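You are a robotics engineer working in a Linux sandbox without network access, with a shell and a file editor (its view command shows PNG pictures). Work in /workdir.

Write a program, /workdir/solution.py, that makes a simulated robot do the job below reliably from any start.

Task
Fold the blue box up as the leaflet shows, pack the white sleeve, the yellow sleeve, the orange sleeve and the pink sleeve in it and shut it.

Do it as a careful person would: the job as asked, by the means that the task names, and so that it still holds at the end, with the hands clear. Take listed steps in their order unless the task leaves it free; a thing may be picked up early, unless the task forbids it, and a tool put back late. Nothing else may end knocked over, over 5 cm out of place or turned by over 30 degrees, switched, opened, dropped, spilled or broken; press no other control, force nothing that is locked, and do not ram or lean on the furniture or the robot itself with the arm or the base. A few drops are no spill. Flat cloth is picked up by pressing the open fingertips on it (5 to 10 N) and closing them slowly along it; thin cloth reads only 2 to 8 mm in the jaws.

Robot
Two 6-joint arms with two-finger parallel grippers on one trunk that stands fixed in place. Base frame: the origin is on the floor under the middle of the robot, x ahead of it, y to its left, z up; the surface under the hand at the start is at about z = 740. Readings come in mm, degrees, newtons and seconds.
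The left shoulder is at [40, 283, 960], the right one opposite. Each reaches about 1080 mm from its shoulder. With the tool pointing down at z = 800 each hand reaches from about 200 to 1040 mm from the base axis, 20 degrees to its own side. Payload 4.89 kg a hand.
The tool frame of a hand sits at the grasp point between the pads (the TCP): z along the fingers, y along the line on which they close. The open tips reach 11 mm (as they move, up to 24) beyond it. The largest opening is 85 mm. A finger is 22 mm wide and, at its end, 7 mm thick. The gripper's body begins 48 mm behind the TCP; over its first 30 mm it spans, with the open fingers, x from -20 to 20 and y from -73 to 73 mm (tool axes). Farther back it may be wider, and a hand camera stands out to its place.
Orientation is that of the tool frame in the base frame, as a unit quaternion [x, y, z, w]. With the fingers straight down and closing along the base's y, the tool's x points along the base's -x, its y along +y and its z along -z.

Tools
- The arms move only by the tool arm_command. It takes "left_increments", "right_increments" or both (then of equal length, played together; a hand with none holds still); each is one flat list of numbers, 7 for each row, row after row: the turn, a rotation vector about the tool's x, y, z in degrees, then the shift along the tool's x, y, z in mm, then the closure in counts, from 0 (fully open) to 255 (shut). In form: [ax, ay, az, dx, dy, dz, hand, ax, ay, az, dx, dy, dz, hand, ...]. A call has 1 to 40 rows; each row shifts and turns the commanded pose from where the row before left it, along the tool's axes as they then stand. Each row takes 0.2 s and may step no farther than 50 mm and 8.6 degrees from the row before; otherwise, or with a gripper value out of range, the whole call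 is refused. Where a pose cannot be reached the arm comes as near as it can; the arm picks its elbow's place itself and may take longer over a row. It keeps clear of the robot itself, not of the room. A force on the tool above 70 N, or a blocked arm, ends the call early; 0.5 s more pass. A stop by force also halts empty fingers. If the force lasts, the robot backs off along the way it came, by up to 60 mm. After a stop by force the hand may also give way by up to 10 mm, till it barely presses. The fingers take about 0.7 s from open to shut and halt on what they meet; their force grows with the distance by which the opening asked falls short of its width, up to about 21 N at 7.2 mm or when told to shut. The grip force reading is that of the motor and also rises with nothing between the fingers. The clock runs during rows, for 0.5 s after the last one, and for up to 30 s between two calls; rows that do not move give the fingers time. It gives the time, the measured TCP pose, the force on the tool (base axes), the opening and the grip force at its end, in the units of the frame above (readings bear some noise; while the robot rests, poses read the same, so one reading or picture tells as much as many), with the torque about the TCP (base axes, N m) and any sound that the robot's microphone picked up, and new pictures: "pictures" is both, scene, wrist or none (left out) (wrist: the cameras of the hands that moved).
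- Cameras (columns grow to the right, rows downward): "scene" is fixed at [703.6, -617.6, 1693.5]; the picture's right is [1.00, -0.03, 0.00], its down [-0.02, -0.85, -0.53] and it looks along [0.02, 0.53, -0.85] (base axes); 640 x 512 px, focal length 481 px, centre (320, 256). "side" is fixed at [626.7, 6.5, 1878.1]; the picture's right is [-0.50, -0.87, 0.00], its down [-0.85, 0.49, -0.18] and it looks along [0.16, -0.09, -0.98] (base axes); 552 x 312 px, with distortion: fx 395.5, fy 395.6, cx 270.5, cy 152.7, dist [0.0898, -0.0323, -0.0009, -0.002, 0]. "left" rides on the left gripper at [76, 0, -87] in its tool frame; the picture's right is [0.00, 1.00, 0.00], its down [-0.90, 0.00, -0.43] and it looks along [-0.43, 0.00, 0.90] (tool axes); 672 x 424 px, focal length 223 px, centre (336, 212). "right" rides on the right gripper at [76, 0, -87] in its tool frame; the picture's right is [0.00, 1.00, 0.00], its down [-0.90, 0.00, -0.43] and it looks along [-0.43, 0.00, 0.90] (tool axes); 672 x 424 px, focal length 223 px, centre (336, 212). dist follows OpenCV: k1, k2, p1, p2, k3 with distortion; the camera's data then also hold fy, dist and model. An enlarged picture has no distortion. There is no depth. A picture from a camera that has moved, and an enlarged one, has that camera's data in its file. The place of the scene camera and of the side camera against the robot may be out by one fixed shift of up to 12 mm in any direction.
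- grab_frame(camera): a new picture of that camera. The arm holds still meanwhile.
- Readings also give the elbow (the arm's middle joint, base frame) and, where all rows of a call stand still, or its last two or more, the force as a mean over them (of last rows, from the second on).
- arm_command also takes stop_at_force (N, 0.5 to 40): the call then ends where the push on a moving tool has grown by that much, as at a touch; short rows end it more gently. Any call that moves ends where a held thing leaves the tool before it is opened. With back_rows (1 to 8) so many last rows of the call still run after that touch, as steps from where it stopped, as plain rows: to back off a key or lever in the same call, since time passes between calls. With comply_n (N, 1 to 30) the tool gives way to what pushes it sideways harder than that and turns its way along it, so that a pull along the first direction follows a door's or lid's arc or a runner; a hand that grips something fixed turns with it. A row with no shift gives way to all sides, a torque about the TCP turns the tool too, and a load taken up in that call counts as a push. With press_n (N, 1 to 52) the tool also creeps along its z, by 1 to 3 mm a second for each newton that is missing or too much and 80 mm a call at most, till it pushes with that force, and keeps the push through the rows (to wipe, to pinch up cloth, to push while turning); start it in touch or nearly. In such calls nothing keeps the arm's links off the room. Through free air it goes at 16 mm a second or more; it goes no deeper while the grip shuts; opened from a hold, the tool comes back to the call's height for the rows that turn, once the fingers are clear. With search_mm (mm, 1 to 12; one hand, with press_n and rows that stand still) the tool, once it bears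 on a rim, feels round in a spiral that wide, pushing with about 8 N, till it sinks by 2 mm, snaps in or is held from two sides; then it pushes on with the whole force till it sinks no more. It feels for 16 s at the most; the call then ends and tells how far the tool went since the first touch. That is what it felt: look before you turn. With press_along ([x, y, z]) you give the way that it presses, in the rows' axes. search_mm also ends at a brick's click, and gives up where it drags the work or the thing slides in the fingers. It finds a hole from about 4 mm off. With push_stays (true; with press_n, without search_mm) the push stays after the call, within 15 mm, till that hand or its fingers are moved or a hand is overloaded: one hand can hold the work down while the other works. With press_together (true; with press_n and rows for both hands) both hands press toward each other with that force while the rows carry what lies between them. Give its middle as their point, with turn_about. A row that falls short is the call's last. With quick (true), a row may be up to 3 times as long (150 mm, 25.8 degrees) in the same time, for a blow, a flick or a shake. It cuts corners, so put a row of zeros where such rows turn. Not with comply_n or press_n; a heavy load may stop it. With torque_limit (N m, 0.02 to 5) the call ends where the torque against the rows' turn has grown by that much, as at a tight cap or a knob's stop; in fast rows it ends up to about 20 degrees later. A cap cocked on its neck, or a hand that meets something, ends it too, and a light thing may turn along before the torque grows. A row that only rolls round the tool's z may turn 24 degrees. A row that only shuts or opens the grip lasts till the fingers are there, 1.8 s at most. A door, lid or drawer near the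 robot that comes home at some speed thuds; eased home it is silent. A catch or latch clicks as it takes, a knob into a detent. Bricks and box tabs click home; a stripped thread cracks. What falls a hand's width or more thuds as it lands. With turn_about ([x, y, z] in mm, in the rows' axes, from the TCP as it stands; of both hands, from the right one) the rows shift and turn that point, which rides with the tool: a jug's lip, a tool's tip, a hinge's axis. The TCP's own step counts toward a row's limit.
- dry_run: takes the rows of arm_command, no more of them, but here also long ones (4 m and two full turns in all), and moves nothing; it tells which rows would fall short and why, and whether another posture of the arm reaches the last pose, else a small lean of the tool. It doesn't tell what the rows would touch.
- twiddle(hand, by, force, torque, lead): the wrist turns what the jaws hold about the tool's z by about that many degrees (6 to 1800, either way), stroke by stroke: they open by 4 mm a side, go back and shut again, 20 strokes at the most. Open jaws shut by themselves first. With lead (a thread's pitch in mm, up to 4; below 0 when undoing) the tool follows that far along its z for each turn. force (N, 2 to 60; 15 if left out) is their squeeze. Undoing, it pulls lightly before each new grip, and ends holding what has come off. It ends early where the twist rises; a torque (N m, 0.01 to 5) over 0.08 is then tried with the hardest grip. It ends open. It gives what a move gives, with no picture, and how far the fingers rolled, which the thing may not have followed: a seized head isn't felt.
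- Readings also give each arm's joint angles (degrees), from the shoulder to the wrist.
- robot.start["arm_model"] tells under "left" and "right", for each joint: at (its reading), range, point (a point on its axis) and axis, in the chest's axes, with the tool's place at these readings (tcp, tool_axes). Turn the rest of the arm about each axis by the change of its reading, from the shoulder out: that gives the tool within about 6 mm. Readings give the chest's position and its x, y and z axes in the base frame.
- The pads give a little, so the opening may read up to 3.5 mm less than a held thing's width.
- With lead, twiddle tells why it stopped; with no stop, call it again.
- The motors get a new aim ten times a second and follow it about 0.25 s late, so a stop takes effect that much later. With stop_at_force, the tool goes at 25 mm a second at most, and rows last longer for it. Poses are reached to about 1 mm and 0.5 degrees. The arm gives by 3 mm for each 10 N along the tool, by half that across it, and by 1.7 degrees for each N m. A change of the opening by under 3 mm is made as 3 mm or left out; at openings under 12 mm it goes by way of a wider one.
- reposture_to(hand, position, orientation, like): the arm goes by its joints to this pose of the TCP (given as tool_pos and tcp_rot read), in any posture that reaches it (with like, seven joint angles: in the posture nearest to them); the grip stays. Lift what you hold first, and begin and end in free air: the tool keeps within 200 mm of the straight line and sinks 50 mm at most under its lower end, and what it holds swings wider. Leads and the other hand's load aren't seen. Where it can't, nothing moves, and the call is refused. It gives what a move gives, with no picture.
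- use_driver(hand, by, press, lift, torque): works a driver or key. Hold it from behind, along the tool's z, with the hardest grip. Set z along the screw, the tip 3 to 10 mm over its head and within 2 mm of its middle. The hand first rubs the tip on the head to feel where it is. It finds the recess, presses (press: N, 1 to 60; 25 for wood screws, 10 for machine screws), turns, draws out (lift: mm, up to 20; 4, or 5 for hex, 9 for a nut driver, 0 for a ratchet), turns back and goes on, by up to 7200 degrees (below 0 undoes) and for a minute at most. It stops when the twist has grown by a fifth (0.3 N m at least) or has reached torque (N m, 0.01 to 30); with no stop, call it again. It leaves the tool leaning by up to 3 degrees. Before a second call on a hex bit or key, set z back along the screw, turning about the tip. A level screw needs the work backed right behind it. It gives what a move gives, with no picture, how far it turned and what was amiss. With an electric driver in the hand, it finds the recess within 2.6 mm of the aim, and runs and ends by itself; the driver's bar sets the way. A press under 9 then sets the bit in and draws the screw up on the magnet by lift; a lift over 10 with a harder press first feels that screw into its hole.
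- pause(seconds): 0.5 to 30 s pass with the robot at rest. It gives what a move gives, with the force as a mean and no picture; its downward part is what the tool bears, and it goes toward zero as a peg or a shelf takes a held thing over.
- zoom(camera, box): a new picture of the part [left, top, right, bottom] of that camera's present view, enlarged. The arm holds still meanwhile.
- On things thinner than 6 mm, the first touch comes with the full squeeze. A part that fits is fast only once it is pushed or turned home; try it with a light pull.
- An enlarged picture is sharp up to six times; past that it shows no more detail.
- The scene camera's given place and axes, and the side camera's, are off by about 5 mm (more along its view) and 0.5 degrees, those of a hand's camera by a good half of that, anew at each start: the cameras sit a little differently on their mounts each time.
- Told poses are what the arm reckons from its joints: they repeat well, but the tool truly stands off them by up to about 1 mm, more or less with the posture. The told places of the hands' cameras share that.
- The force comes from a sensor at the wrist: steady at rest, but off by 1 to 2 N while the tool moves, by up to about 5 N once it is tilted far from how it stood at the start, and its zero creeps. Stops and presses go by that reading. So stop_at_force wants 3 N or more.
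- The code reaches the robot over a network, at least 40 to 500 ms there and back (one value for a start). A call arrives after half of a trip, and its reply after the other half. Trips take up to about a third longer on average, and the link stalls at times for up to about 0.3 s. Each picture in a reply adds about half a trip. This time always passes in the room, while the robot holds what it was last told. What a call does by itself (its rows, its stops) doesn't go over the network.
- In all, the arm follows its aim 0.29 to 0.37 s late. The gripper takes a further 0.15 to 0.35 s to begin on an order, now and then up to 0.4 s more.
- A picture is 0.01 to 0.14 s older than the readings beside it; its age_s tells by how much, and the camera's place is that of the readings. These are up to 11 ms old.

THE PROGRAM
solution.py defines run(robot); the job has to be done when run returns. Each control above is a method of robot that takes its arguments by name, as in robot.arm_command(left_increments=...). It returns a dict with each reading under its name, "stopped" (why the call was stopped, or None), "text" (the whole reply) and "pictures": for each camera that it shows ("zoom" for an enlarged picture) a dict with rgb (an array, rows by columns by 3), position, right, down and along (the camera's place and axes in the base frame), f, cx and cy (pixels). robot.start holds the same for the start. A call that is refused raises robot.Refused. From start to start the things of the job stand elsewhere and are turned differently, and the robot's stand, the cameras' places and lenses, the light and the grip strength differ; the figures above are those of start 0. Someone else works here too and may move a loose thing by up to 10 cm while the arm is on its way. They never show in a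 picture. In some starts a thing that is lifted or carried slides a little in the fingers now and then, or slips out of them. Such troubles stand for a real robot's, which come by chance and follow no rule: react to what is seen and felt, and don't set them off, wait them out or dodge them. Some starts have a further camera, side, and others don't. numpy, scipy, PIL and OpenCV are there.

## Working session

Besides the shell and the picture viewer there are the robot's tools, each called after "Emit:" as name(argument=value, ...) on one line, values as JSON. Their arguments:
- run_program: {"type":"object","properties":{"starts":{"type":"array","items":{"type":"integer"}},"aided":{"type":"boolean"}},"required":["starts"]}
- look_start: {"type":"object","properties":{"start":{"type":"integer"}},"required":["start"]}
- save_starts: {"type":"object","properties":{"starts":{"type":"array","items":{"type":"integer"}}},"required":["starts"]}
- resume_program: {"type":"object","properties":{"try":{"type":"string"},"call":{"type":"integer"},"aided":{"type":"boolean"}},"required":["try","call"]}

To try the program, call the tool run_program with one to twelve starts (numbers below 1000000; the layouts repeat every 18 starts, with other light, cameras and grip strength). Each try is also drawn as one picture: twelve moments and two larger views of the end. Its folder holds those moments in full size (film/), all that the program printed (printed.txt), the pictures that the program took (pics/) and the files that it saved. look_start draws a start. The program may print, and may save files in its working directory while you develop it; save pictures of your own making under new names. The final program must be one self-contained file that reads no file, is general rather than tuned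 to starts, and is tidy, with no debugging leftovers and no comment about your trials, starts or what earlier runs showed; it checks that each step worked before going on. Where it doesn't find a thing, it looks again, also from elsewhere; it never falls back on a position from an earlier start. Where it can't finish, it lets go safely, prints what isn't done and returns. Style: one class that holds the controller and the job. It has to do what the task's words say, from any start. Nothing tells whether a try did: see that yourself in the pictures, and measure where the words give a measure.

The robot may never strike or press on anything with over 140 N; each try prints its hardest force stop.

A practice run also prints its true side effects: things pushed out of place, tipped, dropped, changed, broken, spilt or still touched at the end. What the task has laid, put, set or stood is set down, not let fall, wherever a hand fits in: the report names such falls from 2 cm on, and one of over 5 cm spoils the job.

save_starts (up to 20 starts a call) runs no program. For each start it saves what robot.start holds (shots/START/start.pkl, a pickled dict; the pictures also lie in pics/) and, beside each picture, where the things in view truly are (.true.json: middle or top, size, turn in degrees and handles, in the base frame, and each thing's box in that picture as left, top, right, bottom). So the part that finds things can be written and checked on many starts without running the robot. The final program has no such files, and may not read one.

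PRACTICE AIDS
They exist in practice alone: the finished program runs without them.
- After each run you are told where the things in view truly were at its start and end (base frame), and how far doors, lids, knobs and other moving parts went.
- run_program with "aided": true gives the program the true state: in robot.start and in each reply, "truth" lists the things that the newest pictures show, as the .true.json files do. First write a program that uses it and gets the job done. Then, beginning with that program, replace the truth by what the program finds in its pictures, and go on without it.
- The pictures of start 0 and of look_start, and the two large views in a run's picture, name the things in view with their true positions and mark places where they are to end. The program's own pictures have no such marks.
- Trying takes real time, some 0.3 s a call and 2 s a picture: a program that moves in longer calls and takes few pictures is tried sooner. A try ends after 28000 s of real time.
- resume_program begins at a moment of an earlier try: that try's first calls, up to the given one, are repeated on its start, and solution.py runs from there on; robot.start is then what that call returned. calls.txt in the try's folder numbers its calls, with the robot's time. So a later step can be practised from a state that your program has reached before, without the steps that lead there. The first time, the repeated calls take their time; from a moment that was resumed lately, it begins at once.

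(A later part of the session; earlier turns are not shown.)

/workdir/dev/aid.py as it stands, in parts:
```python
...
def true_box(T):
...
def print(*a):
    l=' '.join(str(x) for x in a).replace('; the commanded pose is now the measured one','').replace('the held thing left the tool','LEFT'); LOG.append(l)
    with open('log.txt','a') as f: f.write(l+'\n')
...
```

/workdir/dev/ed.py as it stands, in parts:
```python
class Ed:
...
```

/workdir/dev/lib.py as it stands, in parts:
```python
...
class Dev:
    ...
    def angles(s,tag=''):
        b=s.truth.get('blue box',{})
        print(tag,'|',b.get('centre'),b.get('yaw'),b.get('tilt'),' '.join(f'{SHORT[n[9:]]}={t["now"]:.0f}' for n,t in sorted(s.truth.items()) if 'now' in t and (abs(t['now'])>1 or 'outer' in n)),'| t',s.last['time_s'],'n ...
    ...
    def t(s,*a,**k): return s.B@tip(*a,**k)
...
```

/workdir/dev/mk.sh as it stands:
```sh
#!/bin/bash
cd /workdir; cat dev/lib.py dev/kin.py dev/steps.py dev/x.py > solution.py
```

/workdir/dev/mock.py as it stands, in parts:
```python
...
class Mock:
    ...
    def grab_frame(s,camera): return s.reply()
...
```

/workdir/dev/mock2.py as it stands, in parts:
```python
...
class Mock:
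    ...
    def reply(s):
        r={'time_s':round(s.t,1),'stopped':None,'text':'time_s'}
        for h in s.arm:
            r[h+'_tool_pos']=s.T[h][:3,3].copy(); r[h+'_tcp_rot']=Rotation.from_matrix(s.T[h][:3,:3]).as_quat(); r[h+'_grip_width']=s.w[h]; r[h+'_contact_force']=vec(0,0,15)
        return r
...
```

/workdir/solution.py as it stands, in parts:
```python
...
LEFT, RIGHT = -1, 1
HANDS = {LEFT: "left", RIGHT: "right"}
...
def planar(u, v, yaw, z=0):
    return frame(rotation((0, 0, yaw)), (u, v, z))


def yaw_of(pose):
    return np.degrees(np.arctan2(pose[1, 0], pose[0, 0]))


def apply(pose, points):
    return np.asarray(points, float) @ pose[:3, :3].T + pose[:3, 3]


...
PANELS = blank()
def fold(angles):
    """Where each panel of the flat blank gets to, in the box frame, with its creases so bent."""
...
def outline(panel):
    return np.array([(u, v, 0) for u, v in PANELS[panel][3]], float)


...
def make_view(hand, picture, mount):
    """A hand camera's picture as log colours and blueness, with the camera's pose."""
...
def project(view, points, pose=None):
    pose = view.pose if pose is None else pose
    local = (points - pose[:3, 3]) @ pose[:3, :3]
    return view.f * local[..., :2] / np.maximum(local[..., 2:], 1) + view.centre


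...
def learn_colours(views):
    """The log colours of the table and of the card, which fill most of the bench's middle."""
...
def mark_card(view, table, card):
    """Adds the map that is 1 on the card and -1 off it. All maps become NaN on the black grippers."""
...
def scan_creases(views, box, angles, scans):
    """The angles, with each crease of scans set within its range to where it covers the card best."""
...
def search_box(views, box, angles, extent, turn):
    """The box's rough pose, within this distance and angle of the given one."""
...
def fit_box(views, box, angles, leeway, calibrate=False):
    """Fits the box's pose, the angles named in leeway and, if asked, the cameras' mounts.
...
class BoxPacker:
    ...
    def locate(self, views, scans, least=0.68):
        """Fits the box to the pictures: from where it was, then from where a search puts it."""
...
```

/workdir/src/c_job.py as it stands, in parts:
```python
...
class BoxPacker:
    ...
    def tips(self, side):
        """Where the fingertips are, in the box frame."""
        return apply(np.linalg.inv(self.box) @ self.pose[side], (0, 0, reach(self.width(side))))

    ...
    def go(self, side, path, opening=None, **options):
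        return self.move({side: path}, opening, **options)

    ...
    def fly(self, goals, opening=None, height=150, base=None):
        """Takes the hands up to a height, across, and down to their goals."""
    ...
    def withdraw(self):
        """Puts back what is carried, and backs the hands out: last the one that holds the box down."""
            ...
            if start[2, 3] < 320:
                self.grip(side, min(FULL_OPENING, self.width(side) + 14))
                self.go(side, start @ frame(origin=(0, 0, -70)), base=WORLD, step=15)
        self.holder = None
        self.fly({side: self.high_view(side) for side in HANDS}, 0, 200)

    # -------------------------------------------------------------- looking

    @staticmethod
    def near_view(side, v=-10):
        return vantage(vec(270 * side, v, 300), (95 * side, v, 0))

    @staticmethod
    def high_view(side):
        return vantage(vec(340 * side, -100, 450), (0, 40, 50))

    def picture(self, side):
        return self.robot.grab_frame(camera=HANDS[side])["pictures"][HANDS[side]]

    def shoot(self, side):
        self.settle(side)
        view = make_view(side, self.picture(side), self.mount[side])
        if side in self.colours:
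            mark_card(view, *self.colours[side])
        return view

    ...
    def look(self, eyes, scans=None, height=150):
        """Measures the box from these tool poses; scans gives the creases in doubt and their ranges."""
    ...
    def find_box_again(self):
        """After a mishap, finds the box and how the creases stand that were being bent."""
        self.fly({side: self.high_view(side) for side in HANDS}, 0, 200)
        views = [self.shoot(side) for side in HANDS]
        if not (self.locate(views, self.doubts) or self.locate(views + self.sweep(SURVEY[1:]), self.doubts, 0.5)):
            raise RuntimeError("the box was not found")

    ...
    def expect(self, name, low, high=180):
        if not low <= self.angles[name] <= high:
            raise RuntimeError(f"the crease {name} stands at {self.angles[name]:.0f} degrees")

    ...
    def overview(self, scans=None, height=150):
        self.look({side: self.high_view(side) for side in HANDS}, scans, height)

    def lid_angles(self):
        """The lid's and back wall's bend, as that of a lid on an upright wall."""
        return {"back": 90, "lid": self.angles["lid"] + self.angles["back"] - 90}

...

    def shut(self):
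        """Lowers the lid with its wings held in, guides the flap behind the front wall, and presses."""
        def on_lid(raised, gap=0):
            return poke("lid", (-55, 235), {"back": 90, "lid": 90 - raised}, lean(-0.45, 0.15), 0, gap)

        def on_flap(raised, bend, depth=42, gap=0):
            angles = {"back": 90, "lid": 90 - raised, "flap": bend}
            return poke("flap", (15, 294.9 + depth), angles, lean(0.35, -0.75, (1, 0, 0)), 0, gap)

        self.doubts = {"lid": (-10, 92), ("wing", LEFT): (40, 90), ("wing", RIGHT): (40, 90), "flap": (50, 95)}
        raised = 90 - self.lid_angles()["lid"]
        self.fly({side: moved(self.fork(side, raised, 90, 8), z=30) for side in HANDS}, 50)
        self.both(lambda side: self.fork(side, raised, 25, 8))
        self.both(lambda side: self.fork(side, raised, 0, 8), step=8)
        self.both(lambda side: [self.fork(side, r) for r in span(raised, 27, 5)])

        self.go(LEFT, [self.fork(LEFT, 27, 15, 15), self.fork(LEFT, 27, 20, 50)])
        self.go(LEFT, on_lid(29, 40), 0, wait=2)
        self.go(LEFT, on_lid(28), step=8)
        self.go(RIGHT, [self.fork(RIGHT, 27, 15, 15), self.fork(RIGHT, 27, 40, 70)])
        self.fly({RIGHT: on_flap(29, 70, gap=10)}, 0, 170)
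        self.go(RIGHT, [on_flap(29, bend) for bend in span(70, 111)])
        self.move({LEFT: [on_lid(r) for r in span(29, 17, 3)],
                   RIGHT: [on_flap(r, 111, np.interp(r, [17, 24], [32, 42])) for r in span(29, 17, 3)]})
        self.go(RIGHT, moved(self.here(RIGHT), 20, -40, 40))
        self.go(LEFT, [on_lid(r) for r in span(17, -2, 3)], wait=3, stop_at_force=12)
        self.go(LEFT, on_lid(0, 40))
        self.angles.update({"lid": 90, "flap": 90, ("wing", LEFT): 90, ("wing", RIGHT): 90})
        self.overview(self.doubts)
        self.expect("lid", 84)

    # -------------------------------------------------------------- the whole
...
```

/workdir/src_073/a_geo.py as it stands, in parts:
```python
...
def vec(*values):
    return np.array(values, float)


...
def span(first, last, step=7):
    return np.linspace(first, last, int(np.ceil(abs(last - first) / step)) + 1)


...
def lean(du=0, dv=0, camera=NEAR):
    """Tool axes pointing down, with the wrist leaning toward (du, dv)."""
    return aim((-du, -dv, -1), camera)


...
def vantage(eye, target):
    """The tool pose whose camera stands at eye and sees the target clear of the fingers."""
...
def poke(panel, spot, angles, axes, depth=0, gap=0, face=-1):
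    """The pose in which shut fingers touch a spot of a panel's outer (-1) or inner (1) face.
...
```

View /workdir/runs/073_start63/film.png

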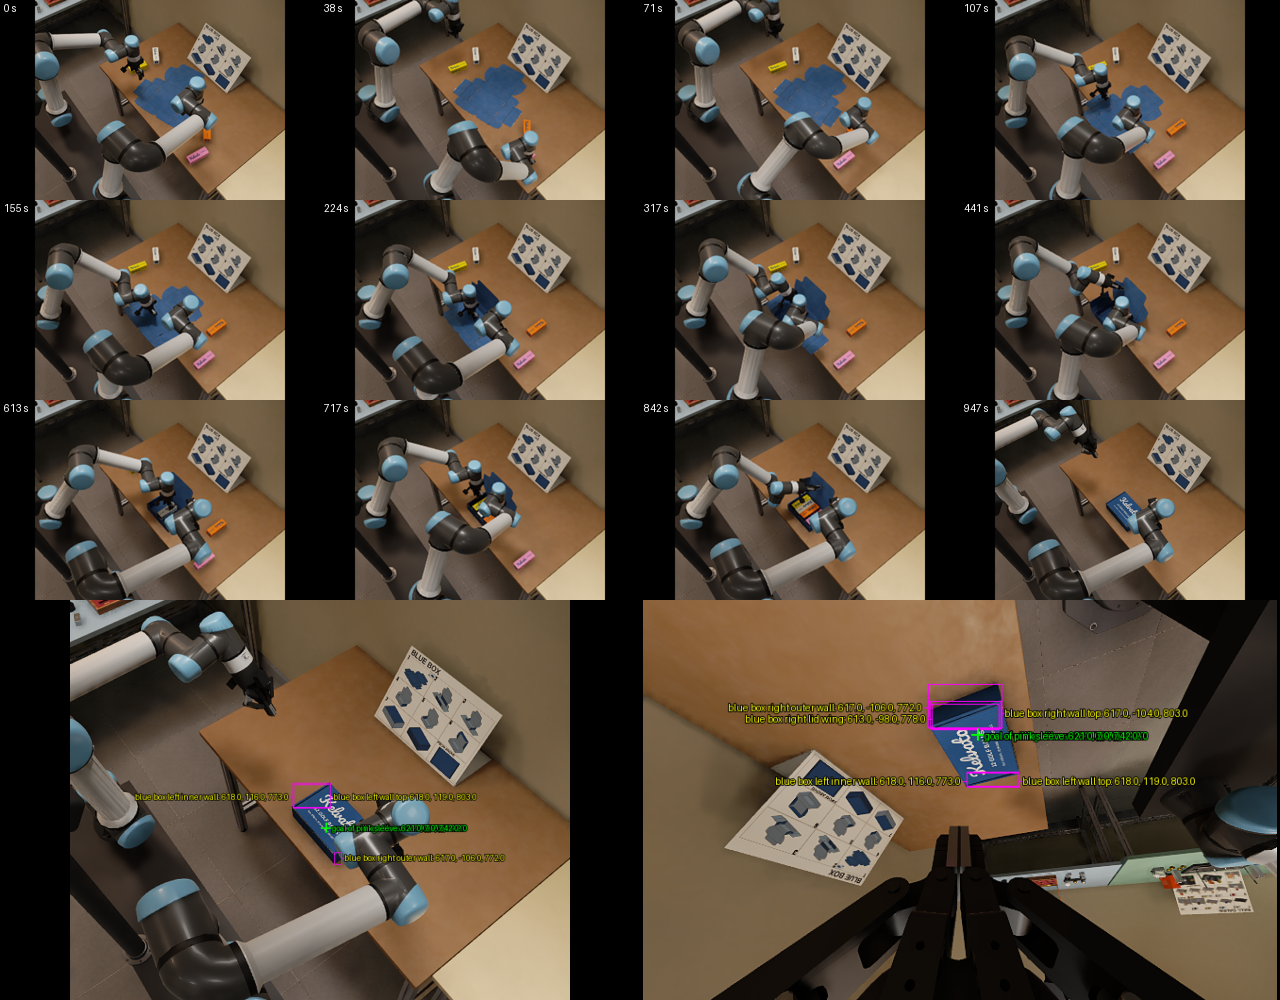

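```bash
cd /workdir; cat dev/pics.py | head -40; ls runs/073_start63 runs/073_start63/film; ls runs/073_start63/pics | tail -20; tail -75 runs/073_start63/calls.txt | cut -c1-200
```

```text
import sys,glob
from PIL import Image
f=sorted(glob.glob(f'/workdir/runs/{sys.argv[1]}*/pics/*{sys.argv[2]}.png')); K=eval(sys.argv[3]); box=eval(sys.argv[4]) if len(sys.argv)>4 else None
I=[Image.open(f[k]) for k in K]; I=[i.crop(box) if box else i for i in I]; w=int(sys.argv[5]) if len(sys.argv)>5 else 450; h=w*I[0].height//I[0].width
n=min(1350//w,len(K)); W=Image.new('RGB',(w*n,h*((len(K)+n-1)//n)))
for i,m in enumerate(I): W.paste(m.resize((w,h),Image.LANCZOS),((i%n)*w,(i//n)*h))
W.save('/workdir/dev/v.png'); print([f[k].split('/')[-1] for k in K])
runs/073_start63:
calls.txt
film
film.png
pics
printed.txt
solution.py

runs/073_start63/film:
00_0s.png
01_38s.png
02_71s.png
03_107s.png
04_155s.png
05_224s.png
06_317s.png
07_441s.png
08_613s.png
09_717s.png
10_842s.png
11_947s.png
486_left.json
486_left.png
487_right.json
487_right.png
499_left.json
499_left.png
500_right.json
500_right.png
518_left.json
518_left.png
519_right.json
519_right.png
523_left.json
523_left.png
524_right.json
524_right.png
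542_left.json
542_left.png
543_right.json
543_right.png
413 802.0 s arm_command
414 803.8 s arm_command
415 806.0 s arm_command
416 808.4 s arm_command
417 809.5 s pause
418 809.7 s grab_frame
419 809.9 s grab_frame
420 812.3 s arm_command
421 813.4 s pause
422 813.6 s grab_frame
423 813.8 s grab_frame
424 816.9 s arm_command
425 818.1 s arm_command
426 820.3 s arm_command
427 825.4 s arm_command
428 828.0 s arm_command
429 829.8 s arm_command
430 832.0 s arm_command
431 834.4 s arm_command
432 835.6 s pause
433 835.7 s grab_frame
434 836.0 s grab_frame
435 840.4 s arm_command
436 842.4 s arm_command
437 845.4 s arm_command
438 850.2 s arm_command
439 852.0 s arm_command
440 855.3 s arm_command
441 857.9 s arm_command
442 859.7 s arm_command
443 863.3 s arm_command
444 864.5 s pause
445 864.6 s grab_frame
446 864.9 s grab_frame
447 870.3 s arm_command
448 871.7 s arm_command
449 873.3 s arm_command
450 877.5 s arm_command
451 878.9 s arm_command
452 880.9 s arm_command
453 883.0 s arm_command
454 884.6 s arm_command
455 889.6 s arm_command
456 891.8 s arm_command
457 893.6 s arm_command
458 894.9 s arm_command
459 897.9 s arm_command
460 899.1 s arm_command
461 902.3 s arm_command
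462 903.4 s pause
463 903.6 s grab_frame
464 903.8 s grab_frame
465 906.4 s arm_command
466 908.0 s arm_command
467 909.1 s pause
468 909.3 s grab_frame
469 909.5 s grab_frame
470 913.5 s arm_command
471 914.9 s arm_command
472 917.4 s arm_command
473 919.4 s arm_command
474 921.6 s arm_command
475 923.6 s arm_command
476 925.6 s arm_command
477 927.2 s arm_command
478 932.2 s arm_command
479 934.5 s arm_command
480 936.3 s arm_command
481 937.5 s arm_command
482 940.5 s arm_command
483 941.7 s arm_command
484 944.9 s arm_command
485 946.1 s pause
486 946.2 s grab_frame
487 946.5 s grab_frame
```

```bash
cd /workdir && python - <<'E'
from PIL import Image
d='runs/073_start63/pics/'
n=['518_left','519_right','542_left','543_right']
W=Image.new('RGB',(1300,900))
for i,k in enumerate(n):
    im=Image.open(d+k+'.png').crop((236,60,436,198)).resize((650,450),Image.LANCZOS)
    W.paste(im,((i%2)*650,(i//2)*450))
W.save('dev/v.png')
E
```

```text
(no output)
```

View /workdir/dev/v.png

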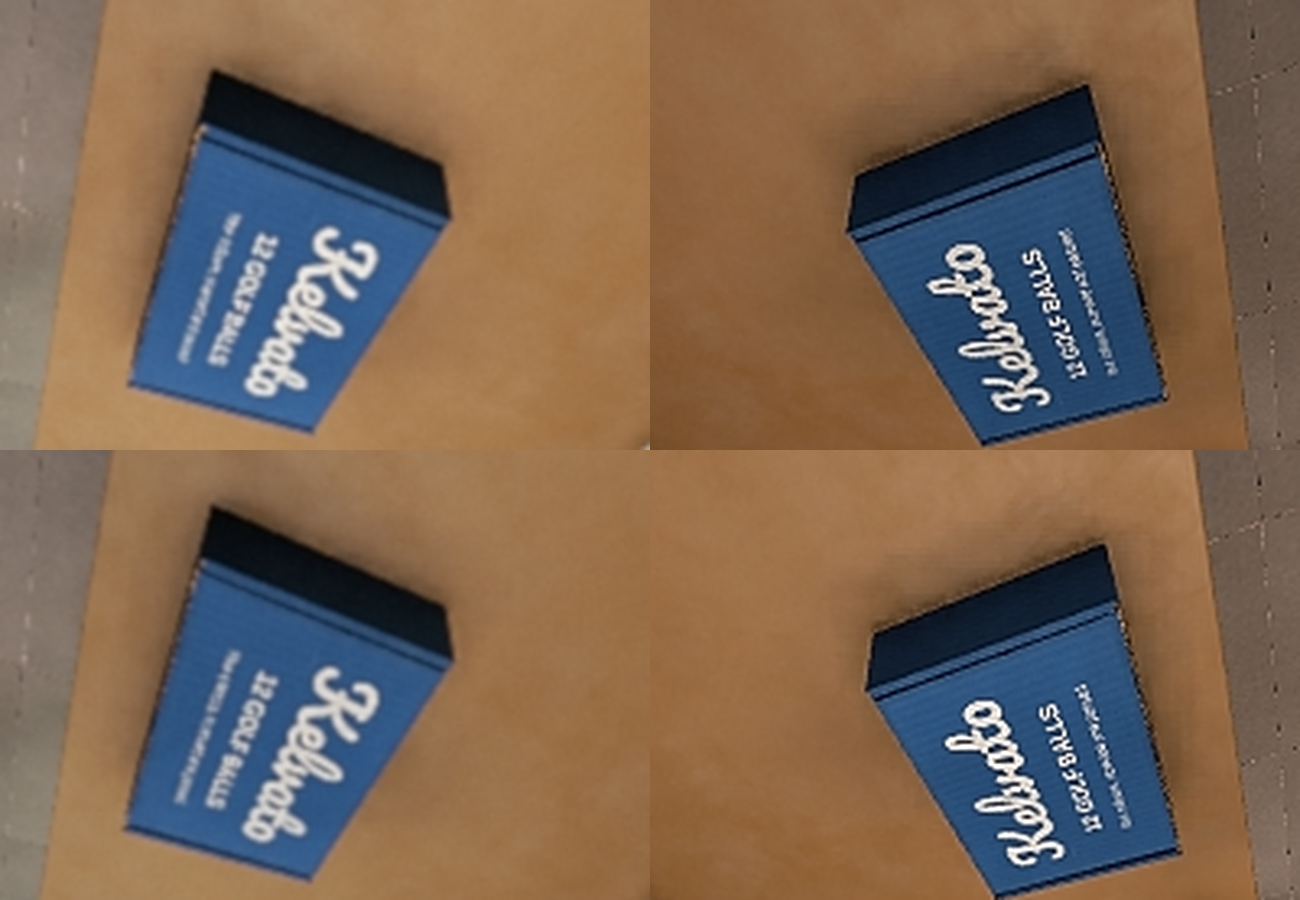

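```bash
cd /workdir && cat runs/073_start63/pics/518_left.json; ls runs/073_start63/pics | head -24; cat > dev/endfit.py <<'E'
import sys,glob,json,re,numpy as np,pickle,os
from PIL import Image
sys.path.insert(0,'/workdir')
from solution import *
def load(p):
    j=json.load(open(p[:-4]+'.json')); j['rgb']=np.array(Image.open(p).convert('RGB')); return j
def setup(d):
    f=[p for p in sorted(glob.glob(d+'/pics/*.png')) if not os.path.basename(p).startswith('000') and re.search('left|right',p)]
    side=lambda p: LEFT if 'left' in os.path.basename(p) else RIGHT
    if os.path.exists(d+'/cal.pkl'): col,mounts=pickle.load(open(d+'/cal.pkl','rb'))
    else:
        views=[make_view(side(p),load(p),np.eye(4)) for p in f[:6]]
        col={s:learn_colours([v for v in views if v.hand==s]) for s in HANDS}
        for v in views: mark_card(v,*col[v.hand])
        box,_,mounts,share=fit_box(views,search_box(views,planar(0,660,0),{},240,180),{},{},calibrate=True)
        pickle.dump((col,mounts),open(d+'/cal.pkl','wb'))
    def view(p):
        v=make_view(side(p),load(p),mounts[side(p)]); mark_card(v,*col[side(p)]); return v
    return f,view
def shutstate():
    b=BoxPacker.__new__(BoxPacker); b.locked=True; b.box=planar(0,625,0)
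    b.angles={n:90 for n in list(PANELS)[1:]}
    return b
D={"lid": (-10, 92), ("wing", LEFT): (40, 90), ("wing", RIGHT): (40, 90), "flap": (50, 95)}
if __name__=='__main__':
  for d in sorted(glob.glob('/workdir/runs/062_*')+glob.glob('/workdir/runs/073_*')):
    f,view=setup(d)
    for pair in ([f[-2:]] + ([f[-6:-4],f[-4:-2]] if d.endswith(('63','46')) else [])):
        b=shutstate(); ok=b.locate([view(p) for p in pair],D)
        print(d[-11:],[os.path.basename(p)[:3] for p in pair],ok,{str(k):round(float(b.angles[k]),1) for k in D},b.box[:2,3].round(1),round(yaw_of(b.box),1),flush=True)
E
python dev/endfit.py
```

```text
{"position": [522.0, 335.5, 1188.8], "right": [0.9189, 0.3945, 0.002], "down": [0.2173, -0.5101, 0.8322], "along": [0.3294, -0.7642, -0.5545], "f": 223.0, "cx": 336.0, "cy": 212.0, "age_s": 0.042}000_left.json
000_left.png
000_right.json
000_right.png
000_scene.json
000_scene.png
000_side.json
000_side.png
003_left.json
003_left.png
004_right.json
004_right.png
008_left.json
008_left.png
009_right.json
009_right.png
013_left.json
013_left.png
014_right.json
014_right.png
018_right.json
018_right.png
024_right.json
024_right.png
062_start45 ['513', '514'] True {'lid': 83.6, "('wing', -1)": 90.6, "('wing', 1)": 90.4, 'flap': 94.7} [6.000e-01 6.277e+02] -0.2
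062_start46 ['574', '575'] True {'lid': 85.3, "('wing', -1)": 90.3, "('wing', 1)": 90.3, 'flap': 92.1} [ -3.4 617.3] 0.8
062_start46 ['551', '552'] True {'lid': 53.9, "('wing', -1)": 91.0, "('wing', 1)": 90.7, 'flap': 69.8} [ -3.2 615.8] 0.9
062_start46 ['556', '557'] True {'lid': 53.5, "('wing', -1)": 91.0, "('wing', 1)": 90.6, 'flap': 70.2} [ -3.2 616.4] 0.9
062_start47 ['511', '512'] True {'lid': 85.4, "('wing', -1)": 90.2, "('wing', 1)": 90.4, 'flap': 91.8} [3.000e-01 6.231e+02] 0.3
062_start48 ['552', '553'] True {'lid': 85.4, "('wing', -1)": 90.4, "('wing', 1)": 90.3, 'flap': 91.9} [  2.1 625. ] -0.5
062_start49 ['556', '557'] True {'lid': 83.2, "('wing', -1)": 90.6, "('wing', 1)": 90.5, 'flap': 95.1} [  1.3 629.1] -0.2
062_start50 ['497', '498'] True {'lid': 85.3, "('wing', -1)": 90.2, "('wing', 1)": 90.4, 'flap': 91.8} [ -3.3 627.6] 1.0
062_start51 ['487', '488'] True {'lid': 85.3, "('wing', -1)": 90.4, "('wing', 1)": 90.4, 'flap': 92.3} [ -1.3 622.2] 0.3
062_start52 ['558', '559'] True {'lid': 83.7, "('wing', -1)": 90.6, "('wing', 1)": 90.5, 'flap': 94.6} [  2.1 634.6] 0.8
062_start53 ['504', '505'] True {'lid': 85.3, "('wing', -1)": 90.3, "('wing', 1)": 90.4, 'flap': 92.4} [  4.5 629. ] 0.0
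062_start54 ['519', '520'] True {'lid': 84.8, "('wing', -1)": 90.4, "('wing', 1)": 90.4, 'flap': 93.0} [  3.  625.5] 0.3
062_start55 ['495', '496'] True {'lid': 83.4, "('wing', -1)": 90.6, "('wing', 1)": 90.5, 'flap': 94.9} [6.000e-01 6.246e+02] 1.3
062_start56 ['495', '496'] True {'lid': 85.5, "('wing', -1)": 90.5, "('wing', 1)": 90.3, 'flap': 91.6} [  1.1 624.1] -0.4
073_start57 ['557', '558'] True {'lid': 84.2, "('wing', -1)": 90.3, "('wing', 1)": 90.6, 'flap': 94.0} [  3.9 626.7] -0.7
073_start58 ['491', '492'] True {'lid': 85.1, "('wing', -1)": 90.4, "('wing', 1)": 90.2, 'flap': 92.4} [ -1.  624.9] -0.1
073_start59 ['529', '530'] True {'lid': 84.4, "('wing', -1)": 90.5, "('wing', 1)": 90.3, 'flap': 93.4} [  1.  626.3] -0.2
073_start60 ['531', '532'] True {'lid': 85.3, "('wing', -1)": 90.3, "('wing', 1)": 90.3, 'flap': 91.8} [ -1.9 627.4] -0.0
073_start61 ['490', '491'] True {'lid': 83.3, "('wing', -1)": 90.6, "('wing', 1)": 90.4, 'flap': 95.2} [  2.  629.5] 1.4
073_start62 ['503', '504'] True {'lid': 84.3, "('wing', -1)": 90.4, "('wing', 1)": 90.5, 'flap': 93.6} [  2.9 625.7] 0.3
073_start63 ['542', '543'] True {'lid': 84.3, "('wing', -1)": 90.6, "('wing', 1)": 90.4, 'flap': 93.9} [ -6.7 618.7] -0.4
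073_start63 ['518', '519'] True {'lid': 83.3, "('wing', -1)": 90.6, "('wing', 1)": 90.5, 'flap': 95.1} [  3.4 625.9] 0.4
073_start63 ['523', '524'] True {'lid': 84.4, "('wing', -1)": 90.5, "('wing', 1)": 90.1, 'flap': 93.0} [  3.7 625.6] 0.4
073_start64 ['538', '539'] True {'lid': 84.8, "('wing', -1)": 90.4, "('wing', 1)": 90.4, 'flap': 92.8} [ -0.7 629.9] 0.3
073_start65 ['517', '518'] True {'lid': 85.0, "('wing', -1)": 90.4, "('wing', 1)": 90.3, 'flap': 92.4} [  4.5 628.3] 0.6
073_start66 ['524', '525'] True {'lid': 83.7, "('wing', -1)": 90.4, "('wing', 1)": 90.5, 'flap': 94.6} [  6.1 629.9] 0.1
073_start67 ['518', '519'] True {'lid': 84.9, "('wing', -1)": 90.4, "('wing', 1)": 90.4, 'flap': 92.6} [  1.4 625.8] 0.3
073_start68 ['511', '512'] True {'lid': 83.8, "('wing', -1)": 90.5, "('wing', 1)": 90.5, 'flap': 94.7} [2.000e-01 6.284e+02] 0.1
```

```bash
cd /workdir && cat > dev/endfit2.py <<'E'
from endfit import *
import solution
for d in ['/workdir/runs/073_start61','/workdir/runs/073_start63','/workdir/runs/073_start58']:
    f,view=setup(d)
    V=[view(p) for p in f[-2:]]
    b=shutstate(); b.locate(V,D); box=b.box
    for dv in (-6,-3,0,3):
        b=shutstate(); b.box=box@planar(0,dv,0)
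        sc=scan_creases(V,b.box,b.angles,D)
        ok=b.locate(V,D)
        print(d[-11:],dv,'scan',[round(float(sc[k]),1) for k in D],ok,[round(float(b.angles[k]),1) for k in D],b.box[:2,3].round(1),round(yaw_of(b.box),1),flush=True)
    if d.endswith('61'):
        ims=[]
        for p,v in zip(f[-2:],V):
            im=cv2.resize(load(p)['rgb'],None,fx=5,fy=5,interpolation=cv2.INTER_CUBIC)
            card=cv2.resize(np.uint8(np.nan_to_num(v.card)*127+128),None,fx=5,fy=5,interpolation=cv2.INTER_NEAREST)
            card=cv2.cvtColor(card,cv2.COLOR_GRAY2RGB)
            for n,pose in fold(b.angles).items():
                px=(project(v,apply(b.box@pose,outline(n)))+0.5)*5
                cv2.polylines(card,[np.int32(px)],True,(255,0,0),1)
            ims.append(np.vstack([im[350:1000,1350:2000],card[350:1000,1350:2000]]))
        Image.fromarray(np.hstack(ims)).save('/workdir/dev/v.png')
E
cd dev && python endfit2.py
```

```text
073_start61 -6 scan [88.1, 90.0, 90.0, 91.2] True [83.4, 90.6, 90.4, 95.0] [  2.2 629.4] 1.4
073_start61 -3 scan [88.1, 90.0, 90.0, 91.2] True [83.5, 90.6, 90.4, 94.8] [  2.2 629.4] 1.4
073_start61 0 scan [88.1, 90.0, 90.0, 91.2] True [85.0, 90.4, 90.2, 92.5] [  2.5 628.6] 1.4
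073_start61 3 scan [88.1, 90.0, 90.0, 91.2] True [85.0, 90.5, 90.2, 92.6] [  2.3 628.6] 1.4
073_start63 -6 scan [88.1, 90.0, 90.0, 91.2] True [83.9, 90.5, 90.4, 94.4] [ -6.6 618.8] -0.4
073_start63 -3 scan [88.1, 90.0, 90.0, 91.2] True [83.9, 90.5, 90.4, 94.4] [ -6.6 618.8] -0.4
073_start63 0 scan [88.1, 90.0, 90.0, 91.2] True [84.0, 90.5, 90.4, 94.4] [ -6.6 618.8] -0.4
073_start63 3 scan [88.1, 90.0, 90.0, 91.2] True [84.0, 90.5, 90.4, 94.4] [ -6.7 618.8] -0.4
073_start58 -6 scan [88.1, 90.0, 90.0, 91.2] True [83.4, 90.5, 90.5, 94.9] [ -1.1 625.9] -0.2
073_start58 -3 scan [88.1, 90.0, 90.0, 91.2] True [84.4, 90.4, 90.4, 93.4] [ -0.9 625.4] -0.2
073_start58 0 scan [88.1, 90.0, 90.0, 91.2] True [85.0, 90.4, 90.1, 92.5] [ -1.2 625. ] -0.1
073_start58 3 scan [88.1, 90.0, 90.0, 91.2] True [85.0, 90.4, 90.2, 92.5] [ -1.1 625. ] -0.1
```

View /workdir/dev/v.png

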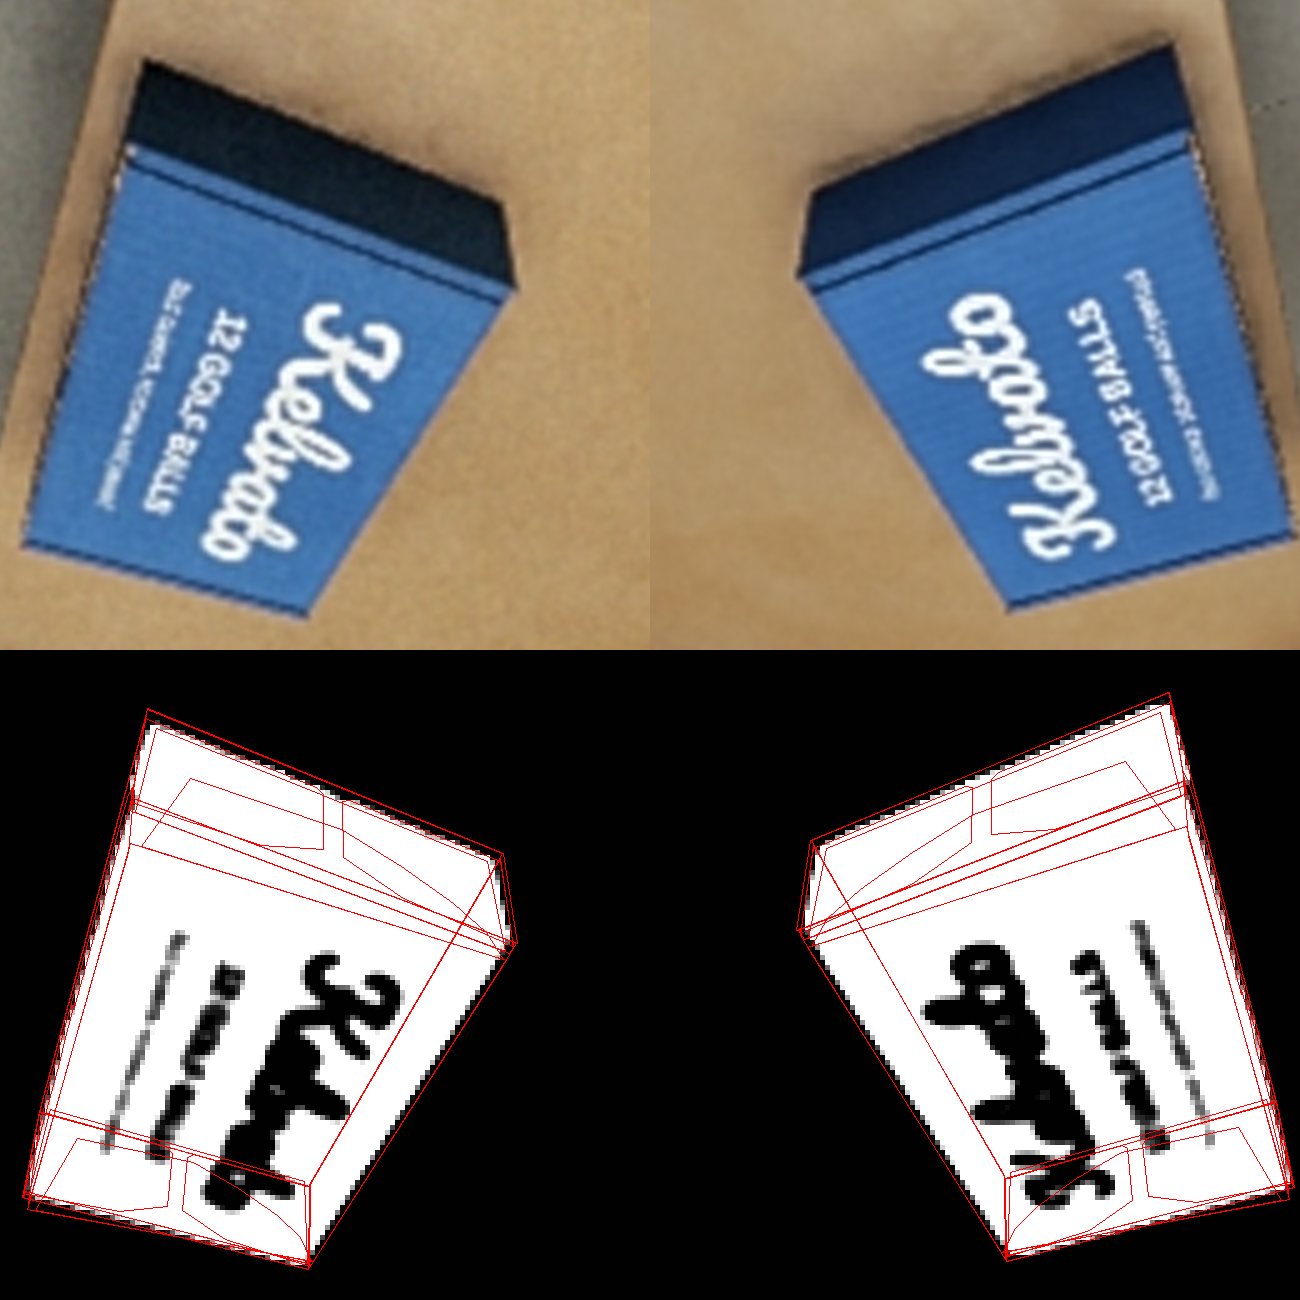

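```bash
cd /workdir && cat src/mk.sh; cat dev/x6.py; ls src dev | head -80
```

```text
#!/bin/bash
cd /workdir; cat src/a_geo.py src/b_vis.py src/c_job.py > solution.py
[ -n "$1" ] && { echo "CONF=dict($2)"; cat dev/aid.py; } >> solution.py
[ -n "$3" ] && cat $3 >> solution.py
python3 -m py_compile solution.py

def run(robot):
    """shut from the state of an unaided try, box and angles from truth (+ bias)"""
    s=Aided.__new__(Aided); s.T={}; s.stage=21; s.k=0; s.rec=[]; s.log={}; s.lastS={}; BoxPacker.__init__(s,robot)
    def state(tag):
        r=robot.grab_frame(camera='scene'); T={t['name']:t for t in r.get('truth') or []}
        for c in ('left','right'): T.update({t['name']:t for t in robot.grab_frame(camera=c).get('truth') or []})
        B,a=true_box(T); _print(tag,perr(B,WORLD),{short(k):round(v) for k,v in a.items() if k in('lid','flap','front') or k[0]=='wing'},'FL',s.reply['left_contact_force'],'FR',s.reply['right_contact_force']); return B,a
    B,a=state('start'); s.box=B@planar(0,CONF['bias'],0); s.locked=True
    s.angles={**dict.fromkeys(list(PANELS)[1:],90),'lid':-11,'flap':81}
    mv=s.move; n=[0]
    def move(*a,**k):
        r=mv(*a,**k); n[0]+=1
        if n[0]>=9: state(n[0])
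        return r
    s.move=move; s.overview=lambda *a:None
    s.shut()
dev:
aid.py
all1.png
all2.png
callat.sh
clear.py
col.py
e1.py
e2.py
e3.py
e4.py
e5.py
ed.py
edge.py
edges.json
endfit.py
endfit2.py
film.py
geo.py
grips.pkl
k1.py
kin.py
leaf.png
leaf.py
lib.py
mk.sh
mock.py
mock2.py
o30.npy
pics.py
rec.py
rect.png
steps.py
steps_ok034.py
sum.py
t.png
t0.py
t1.py
t2.py
t3.py
t30.py
t31.py
t32.py
t33.py
t34.py
t35.py
t36.py
t37.py
t38.py
t40.py
t41.py
t42.py
t43.py
t44.py
top.png
topview.py
v.png
v1.png
x.py
x1.py
x2.py
x3.py
x4.py
x5.py
x6.py

src:
a_geo.py
b_vis.py
c_job.py
mk.sh
```

```bash
cd /workdir && python - <<'E'
import pickle,numpy as np
col,m=pickle.load(open('runs/073_start63/cal.pkl','rb'))
open('dev/x7.py','w').write(f'''
COL={ {k:[x.tolist() for x in v] for k,v in col.items()} }
MNT={ {k:v.tolist() for k,v in m.items()} }
def run(robot):
    s=BoxPacker(robot); s.colours={{k:tuple(np.float32(x) for x in v) for k,v in COL.items()}}; s.mount={{k:np.array(v) for k,v in MNT.items()}}
    def state():
        T={{}}
        for c in ('scene','left','right'): T.update({{t['name']:t for t in robot.grab_frame(camera=c).get('truth') or []}})
        return true_box(T)
    B,a=state(); s.box=B; s.locked=True
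    D={{"lid": (-10, 92), ("wing", LEFT): (40, 90), ("wing", RIGHT): (40, 90), "flap": (50, 95)}}
    def on_lid(raised, gap=0):
        return poke("lid", (-55, 235), {{"back": 90, "lid": 90 - raised}}, lean(-0.45, 0.15), 0, gap)
    last=17
    for r in (11,7,4,-2):
        s.box=B
        if last!=17: s.fly({{LEFT:on_lid(last,30)}},0)
        ok=s.go(LEFT,[on_lid(x) for x in span(last,r,3)],wait=3,stop_at_force=12)
        _print('pressed to',r,ok,'tips',s.tips(LEFT).round(1),'F',s.reply['left_contact_force'])
        s.go(LEFT,on_lid(r,40)); last=r+8
        for eye,tg in (((340,-100,450),(0,40,50)),((330,-20,210),(0,0,40)),((300,60,240),(0,0,40))):
            s.box=B; s.angles=dict.fromkeys(list(PANELS)[1:],90)
            s.fly({{h:vantage(vec(*eye)*(h,1,1),tg) for h in HANDS}},0,150)
            V=[s.shoot(h) for h in HANDS]; ok=s.locate(V,D)
            _print('   ',eye,ok,[round(float(s.angles[k]),1) for k in D],'tips z',s.tips(LEFT).round(0))
        _print('  true',{{k:round(v,1) for k,v in state()[1].items() if k in ('lid','back','flap')}})
''')
E
src/mk.sh aid "fix=0" dev/x7.py
```

```text
(no output)
```

Emit:
resume_program(try="073_start63", call=458, aided=true)

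```text
start 63: the program ran to its end; ended at 985 s after 74 calls; force stops 0; side effects: none; picture: runs/074_start63/film.png
truly, at the start (base frame, mm): blue box middle [679.0, 78.0, 741.0], turned -73.0 degrees; white sleeve middle [864.0, 447.0, 762.0], turned -123.0 degrees; blue box inside top [683.0, 79.0, 742.0], turned -73.0 degrees; yellow sleeve middle [688.0, 434.0, 762.0], turned -12.0 degrees; orange sleeve middle [734.0, -260.0, 762.0], turned -132.0 degrees; pink sleeve middle [576.0, -350.0, 762.0], turned -8.0 degrees; blue box left front ear middle [533.0, 188.0, 741.0], turned to -0.0 degrees (shut 90.0, open 0.0); blue box left wall top middle [628.0, 249.0, 741.0], turned to 0.0 degrees (shut 90.0, open 0.0); blue box left inner wall middle [619.0, 280.0, 741.0], turned to 0.0 degrees (shut 90.0, open 0.0); blue box left outer wall middle [638.0, 217.0, 741.0], turned to 0.0 degrees (shut 90.0, open 0.0); blue box right front ear middle [618.0, -93.0, 741.0], turned to -0.0 degrees (shut 90.0, open 0.0); blue box right inner wall middle [739.0, -124.0, 741.0], turned to 0.0 degrees (shut 90.0, open 0.0); blue box right wall top middle [730.0, -92.0, 741.0], turned to 0.0 degrees (shut 90.0, open 0.0); blue box left back ear middle [740.0, 250.0, 741.0], turned to 0.0 degrees (shut 90.0, open 0.0); blue box front wall middle [574.0, 47.0, 741.0], turned to 0.0 degrees (shut 90.0, open 0.0); blue box right outer wall middle [720.0, -60.0, 741.0], turned to 0.0 degrees (shut 90.0, open 0.0)
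truly, at the end (base frame, mm): blue box middle [624.0, -3.0, 741.0], turned -89.0 degrees; white sleeve middle [630.0, 33.0, 764.0], turned -179.0 degrees; blue box inside top [628.0, -3.0, 742.0], turned -89.0 degrees; yellow sleeve middle [634.0, 78.0, 764.0], turned 1.0 degrees; orange sleeve middle [634.0, -11.0, 764.0], turned -179.0 degrees; pink sleeve middle [635.0, -72.0, 764.0], turned 1.0 degrees; blue box left wall top middle [623.0, 108.0, 803.0], turned to 89.2 degrees (shut 90.0, open 0.0); blue box right wall top middle [625.0, -115.0, 803.0], turned to 90.7 degrees (shut 90.0, open 0.0); blue box left lid wing middle [619.0, 102.0, 779.0], turned to 89.0 degrees (shut 90.0, open 0.0); blue box right lid wing middle [621.0, -109.0, 779.0], turned to 89.0 degrees (shut 90.0, open 0.0); blue box left back ear middle [665.0, 108.0, 770.0], turned to 89.7 degrees (shut 90.0, open 0.0); blue box left outer wall middle [623.0, 110.0, 772.0], turned to 89.6 degrees (shut 90.0, open 0.0); blue box right back ear middle [667.0, -114.0, 770.0], turned to 89.7 degrees (shut 90.0, open 0.0); blue box right outer wall middle [625.0, -117.0, 772.0], turned to 89.6 degrees (shut 90.0, open 0.0); blue box left inner wall middle [623.0, 105.0, 773.0], turned to 90.1 degrees (shut 90.0, open 0.0); blue box right inner wall middle [625.0, -112.0, 772.0], turned to 88.6 degrees (shut 90.0, open 0.0)
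truly, parts that move: blue box left front ear turns from 90 (shut) to 0 (open) degrees: -0 at the start, -8.8 to 159.3 on the way, 89.7 at the end; blue box left wall top turns from 90 (shut) to 0 (open) degrees: 0 at the start, -0.3 to 100.7 on the way, 89.2 at the end; blue box left inner wall turns from 90 (shut) to 0 (open) degrees: 0 at the start, -0.6 to 103.2 on the way, 90.1 at the end; blue box left outer wall turns from 90 (shut) to 0 (open) degrees: 0 at the start, 0 to 89.9 on the way, 89.6 at the end; blue box right front ear turns from 90 (shut) to 0 (open) degrees: -0 at the start, -8.8 to 157.2 on the way, 89.7 at the end; blue box right inner wall turns from 90 (shut) to 0 (open) degrees: 0 at the start, -0.4 to 107 on the way, 88.6 at the end; blue box right wall top turns from 90 (shut) to 0 (open) degrees: 0 at the start, -0.4 to 102.9 on the way, 90.7 at the end; blue box left back ear turns from 90 (shut) to 0 (open) degrees: 0 at the start, -6.9 to 158.7 on the way, 89.7 at the end
pressed to 11 True tips [-55.  -13.8  84.9] F [2.2, 0.3, 2.1]
    (340, -100, 450) True [74.7, 90.9, 90.0, 98.7] tips z [-227.  -56.  392.]
    (330, -20, 210) True [76.5, 90.9, 89.9, 103.1] tips z [-196.  -11.  198.]
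    (300, 60, 240) True [77.0, 89.0, 88.1, 59.2] tips z [-170.   35.  214.]
  true {}
pressed to 7 True tips [-54.7 -14.9  77.8] F [2.5, 0.7, 1.7]
    (340, -100, 450) True [79.1, 90.8, 90.0, 96.5] tips z [-227.  -56.  393.]
    (330, -20, 210) True [80.2, 91.1, 89.6, 94.6] tips z [-196.  -11.  198.]
    (300, 60, 240) True [80.9, 90.2, 89.8, 57.0] tips z [-170.   35.  214.]
  true {}
pressed to 4 True tips [-54.4 -15.   73.9] F [3.2, 0.4, 2.4]
    (340, -100, 450) True [81.9, 90.6, 90.1, 95.0] tips z [-227.  -56.  392.]
    (330, -20, 210) True [82.5, 91.0, 90.0, 91.9] tips z [-195.  -11.  198.]
    (300, 60, 240) True [83.2, 90.0, 89.2, 95.9] tips z [-170.   35.  214.]
  true {}
pressed to -2 True tips [-54.6 -16.   65.9] F [1.4, -0.2, 2.6]
    (340, -100, 450) True [83.8, 90.5, 90.3, 94.3] tips z [-227.  -55.  392.]
    (330, -20, 210) True [87.6, 91.3, 90.3, 92.4] tips z [-196.  -11.  198.]
    (300, 60, 240) True [88.6, 91.0, 91.3, 92.3] tips z [-170.   35.  214.]
  true {}
```

```bash
cd /workdir && python - <<'E'
import sys; sys.path.insert(0,'dev')
from ed import Ed
rep=Ed('c_job.py')
rep('''    def shut(self):
        """Lowers the lid with its wings held in, guides the flap behind the front wall, and presses."""
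        def on_lid(raised, gap=0):
            return poke("lid", (-55, 235), {"back": 90, "lid": 90 - raised}, lean(-0.45, 0.15), 0, gap)

        def on_flap''','''    @staticmethod
    def on_lid(raised, gap=0):
        return poke("lid", (-55, 235), {"back": 90, "lid": 90 - raised}, lean(-0.45, 0.15), 0, gap)

    def tuck_lid(self, raised):
        """Lowers the lid with its wings held in, and guides the flap behind the front wall."""
        def on_flap''')
rep('''        self.doubts = {"lid": (-10, 92), ("wing", LEFT): (40, 90), ("wing", RIGHT): (40, 90), "flap": (50, 95)}
        raised = 90 - self.lid_angles()["lid"]
''','')
rep('''self.go(LEFT, on_lid(29, 40), 0, wait=2)''','''self.go(LEFT, self.on_lid(29, 40), 0, wait=2)''')
rep('''self.go(LEFT, on_lid(28), step=8)''','''self.go(LEFT, self.on_lid(28), step=8)''')
rep('''{LEFT: [on_lid(r) for r in span(29, 17, 3)],''','''{LEFT: [self.on_lid(r) for r in span(29, 17, 3)],''')
rep('''        self.go(LEFT, [on_lid(r) for r in span(17, -2, 3)], wait=3, stop_at_force=12)
        self.go(LEFT, on_lid(0, 40))
        self.angles.update({"lid": 90, "flap": 90, ("wing", LEFT): 90, ("wing", RIGHT): 90})
        self.overview(self.doubts)
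        self.expect("lid", 84)
''','''
    def shut(self):
        """Tucks the lid in and presses it flush; a gap would show from low at the sides."""
        self.doubts = {"lid": (-10, 92), ("wing", LEFT): (40, 90), ("wing", RIGHT): (40, 90), "flap": (50, 95)}
        raised = 90 - self.lid_angles()["lid"]
        if raised > 17:
            self.tuck_lid(raised)
        else:
            self.fly({LEFT: self.on_lid(17, 20)}, 0)
        self.go(LEFT, [self.on_lid(r) for r in span(17, -2, 3)], wait=3, stop_at_force=12)
        self.go(LEFT, self.on_lid(0, 40))
        self.angles.update(dict.fromkeys(self.doubts, 90))
        self.look({side: vantage(vec(300 * side, 60, 240), (0, 0, 40)) for side in HANDS}, self.doubts, 220)
        self.expect("lid", 85)
        self.fly({side: self.high_view(side) for side in HANDS})
''')
import pickle,numpy as np
col,m=pickle.load(open('runs/073_start63/cal.pkl','rb'))
open('dev/x7.py','w').write(f'''
COL={ {k:[x.tolist() for x in v] for k,v in col.items()} }
MNT={ {k:v.tolist() for k,v in m.items()} }
def run(robot):
    s=BoxPacker(robot); s.colours={{k:tuple(np.float32(x) for x in v) for k,v in COL.items()}}; s.mount={{k:np.array(v) for k,v in MNT.items()}}
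    s.box=planar(3,625,0.5); s.locked=True; s.table=0
    s.angles={{**dict.fromkeys(list(PANELS)[1:],90),'lid':70}}
    # first: the press-only path from a part-shut lid, then once more on the shut lid
    s.doubts={{"lid": (-10, 92), ("wing", LEFT): (40, 90), ("wing", RIGHT): (40, 90), "flap": (50, 95)}}
    s.go(LEFT,[s.on_lid(x) for x in span(17,8,3)],wait=2)
    for k in range(2):
        s.withdraw(); s.find_box_again(); _print('found',round(s.angles['lid'],1),s.box[:2,3].round(1))
        s.shut(); _print('shut',round(s.angles['lid'],1),s.box[:2,3].round(1))
''')
E
src/mk.sh aid "fix=0" dev/x7.py
```

```text
(no output)
```

Emit:
resume_program(try="073_start63", call=458, aided=false)

```text
start 63: the program ran to its end; ended at 952 s after 31 calls; force stops 0; side effects: none; picture: runs/075_start63/film.png
truly, at the start (base frame, mm): blue box middle [679.0, 78.0, 741.0], turned -73.0 degrees; white sleeve middle [864.0, 447.0, 762.0], turned -123.0 degrees; blue box inside top [683.0, 79.0, 742.0], turned -73.0 degrees; yellow sleeve middle [688.0, 434.0, 762.0], turned -12.0 degrees; orange sleeve middle [734.0, -260.0, 762.0], turned -132.0 degrees; pink sleeve middle [576.0, -350.0, 762.0], turned -8.0 degrees; blue box left front ear middle [533.0, 188.0, 741.0], turned to -0.0 degrees (shut 90.0, open 0.0); blue box left wall top middle [628.0, 249.0, 741.0], turned to 0.0 degrees (shut 90.0, open 0.0); blue box left inner wall middle [619.0, 280.0, 741.0], turned to 0.0 degrees (shut 90.0, open 0.0); blue box left outer wall middle [638.0, 217.0, 741.0], turned to 0.0 degrees (shut 90.0, open 0.0); blue box right front ear middle [618.0, -93.0, 741.0], turned to -0.0 degrees (shut 90.0, open 0.0); blue box right inner wall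 middle [739.0, -124.0, 741.0], turned to 0.0 degrees (shut 90.0, open 0.0); blue box right wall top middle [730.0, -92.0, 741.0], turned to 0.0 degrees (shut 90.0, open 0.0); blue box left back ear middle [740.0, 250.0, 741.0], turned to 0.0 degrees (shut 90.0, open 0.0); blue box front wall middle [574.0, 47.0, 741.0], turned to 0.0 degrees (shut 90.0, open 0.0); blue box right outer wall middle [720.0, -60.0, 741.0], turned to 0.0 degrees (shut 90.0, open 0.0)
truly, at the end (base frame, mm): blue box middle [624.0, -3.0, 741.0], turned -89.0 degrees; blue box right wall top middle [625.0, -114.0, 803.0], turned to 90.7 degrees (shut 90.0, open 0.0); blue box left wall top middle [623.0, 108.0, 803.0], turned to 89.2 degrees (shut 90.0, open 0.0); blue box right lid wing middle [621.0, -109.0, 779.0], turned to 89.0 degrees (shut 90.0, open 0.0); blue box left lid wing middle [619.0, 102.0, 779.0], turned to 89.0 degrees (shut 90.0, open 0.0); blue box right outer wall middle [625.0, -117.0, 772.0], turned to 89.6 degrees (shut 90.0, open 0.0); blue box left outer wall middle [623.0, 110.0, 772.0], turned to 89.6 degrees (shut 90.0, open 0.0); blue box right inner wall middle [625.0, -112.0, 772.0], turned to 88.6 degrees (shut 90.0, open 0.0); blue box left inner wall middle [623.0, 105.0, 773.0], turned to 90.1 degrees (shut 90.0, open 0.0); blue box lid middle [624.0, -3.0, 802.0], turned to 89.2 degrees (shut 90.0, open 0.0); blue box tuck flap middle [547.0, -4.0, 774.0], turned to 90.4 degrees (shut 90.0, open 0.0)
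truly, parts that move: blue box left front ear turns from 90 (shut) to 0 (open) degrees: -0 at the start, -0 to -0 on the way, -0 at the end; blue box left wall top turns from 90 (shut) to 0 (open) degrees: 0 at the start, 0 to 89.2 on the way, 89.2 at the end; blue box left inner wall turns from 90 (shut) to 0 (open) degrees: 0 at the start, 0 to 90.1 on the way, 90.1 at the end; blue box left outer wall turns from 90 (shut) to 0 (open) degrees: 0 at the start, 0 to 89.6 on the way, 89.6 at the end; blue box right front ear turns from 90 (shut) to 0 (open) degrees: -0 at the start, -0 to 89.7 on the way, 89.7 at the end; blue box right inner wall turns from 90 (shut) to 0 (open) degrees: 0 at the start, 0 to 88.6 on the way, 88.6 at the end; blue box right wall top turns from 90 (shut) to 0 (open) degrees: 0 at the start, 0 to 90.7 on the way, 90.7 at the end; blue box left back ear turns from 90 (shut) to 0 (open) degrees: 0 at the start, 0 to 0 on the way, 0 at the end
found 79.9 [  3.4 626.3]
shut 88.4 [  3.2 623.8]
found 84.4 [  3.9 625.6]
shut 88.8 [  3.2 623.6]
```

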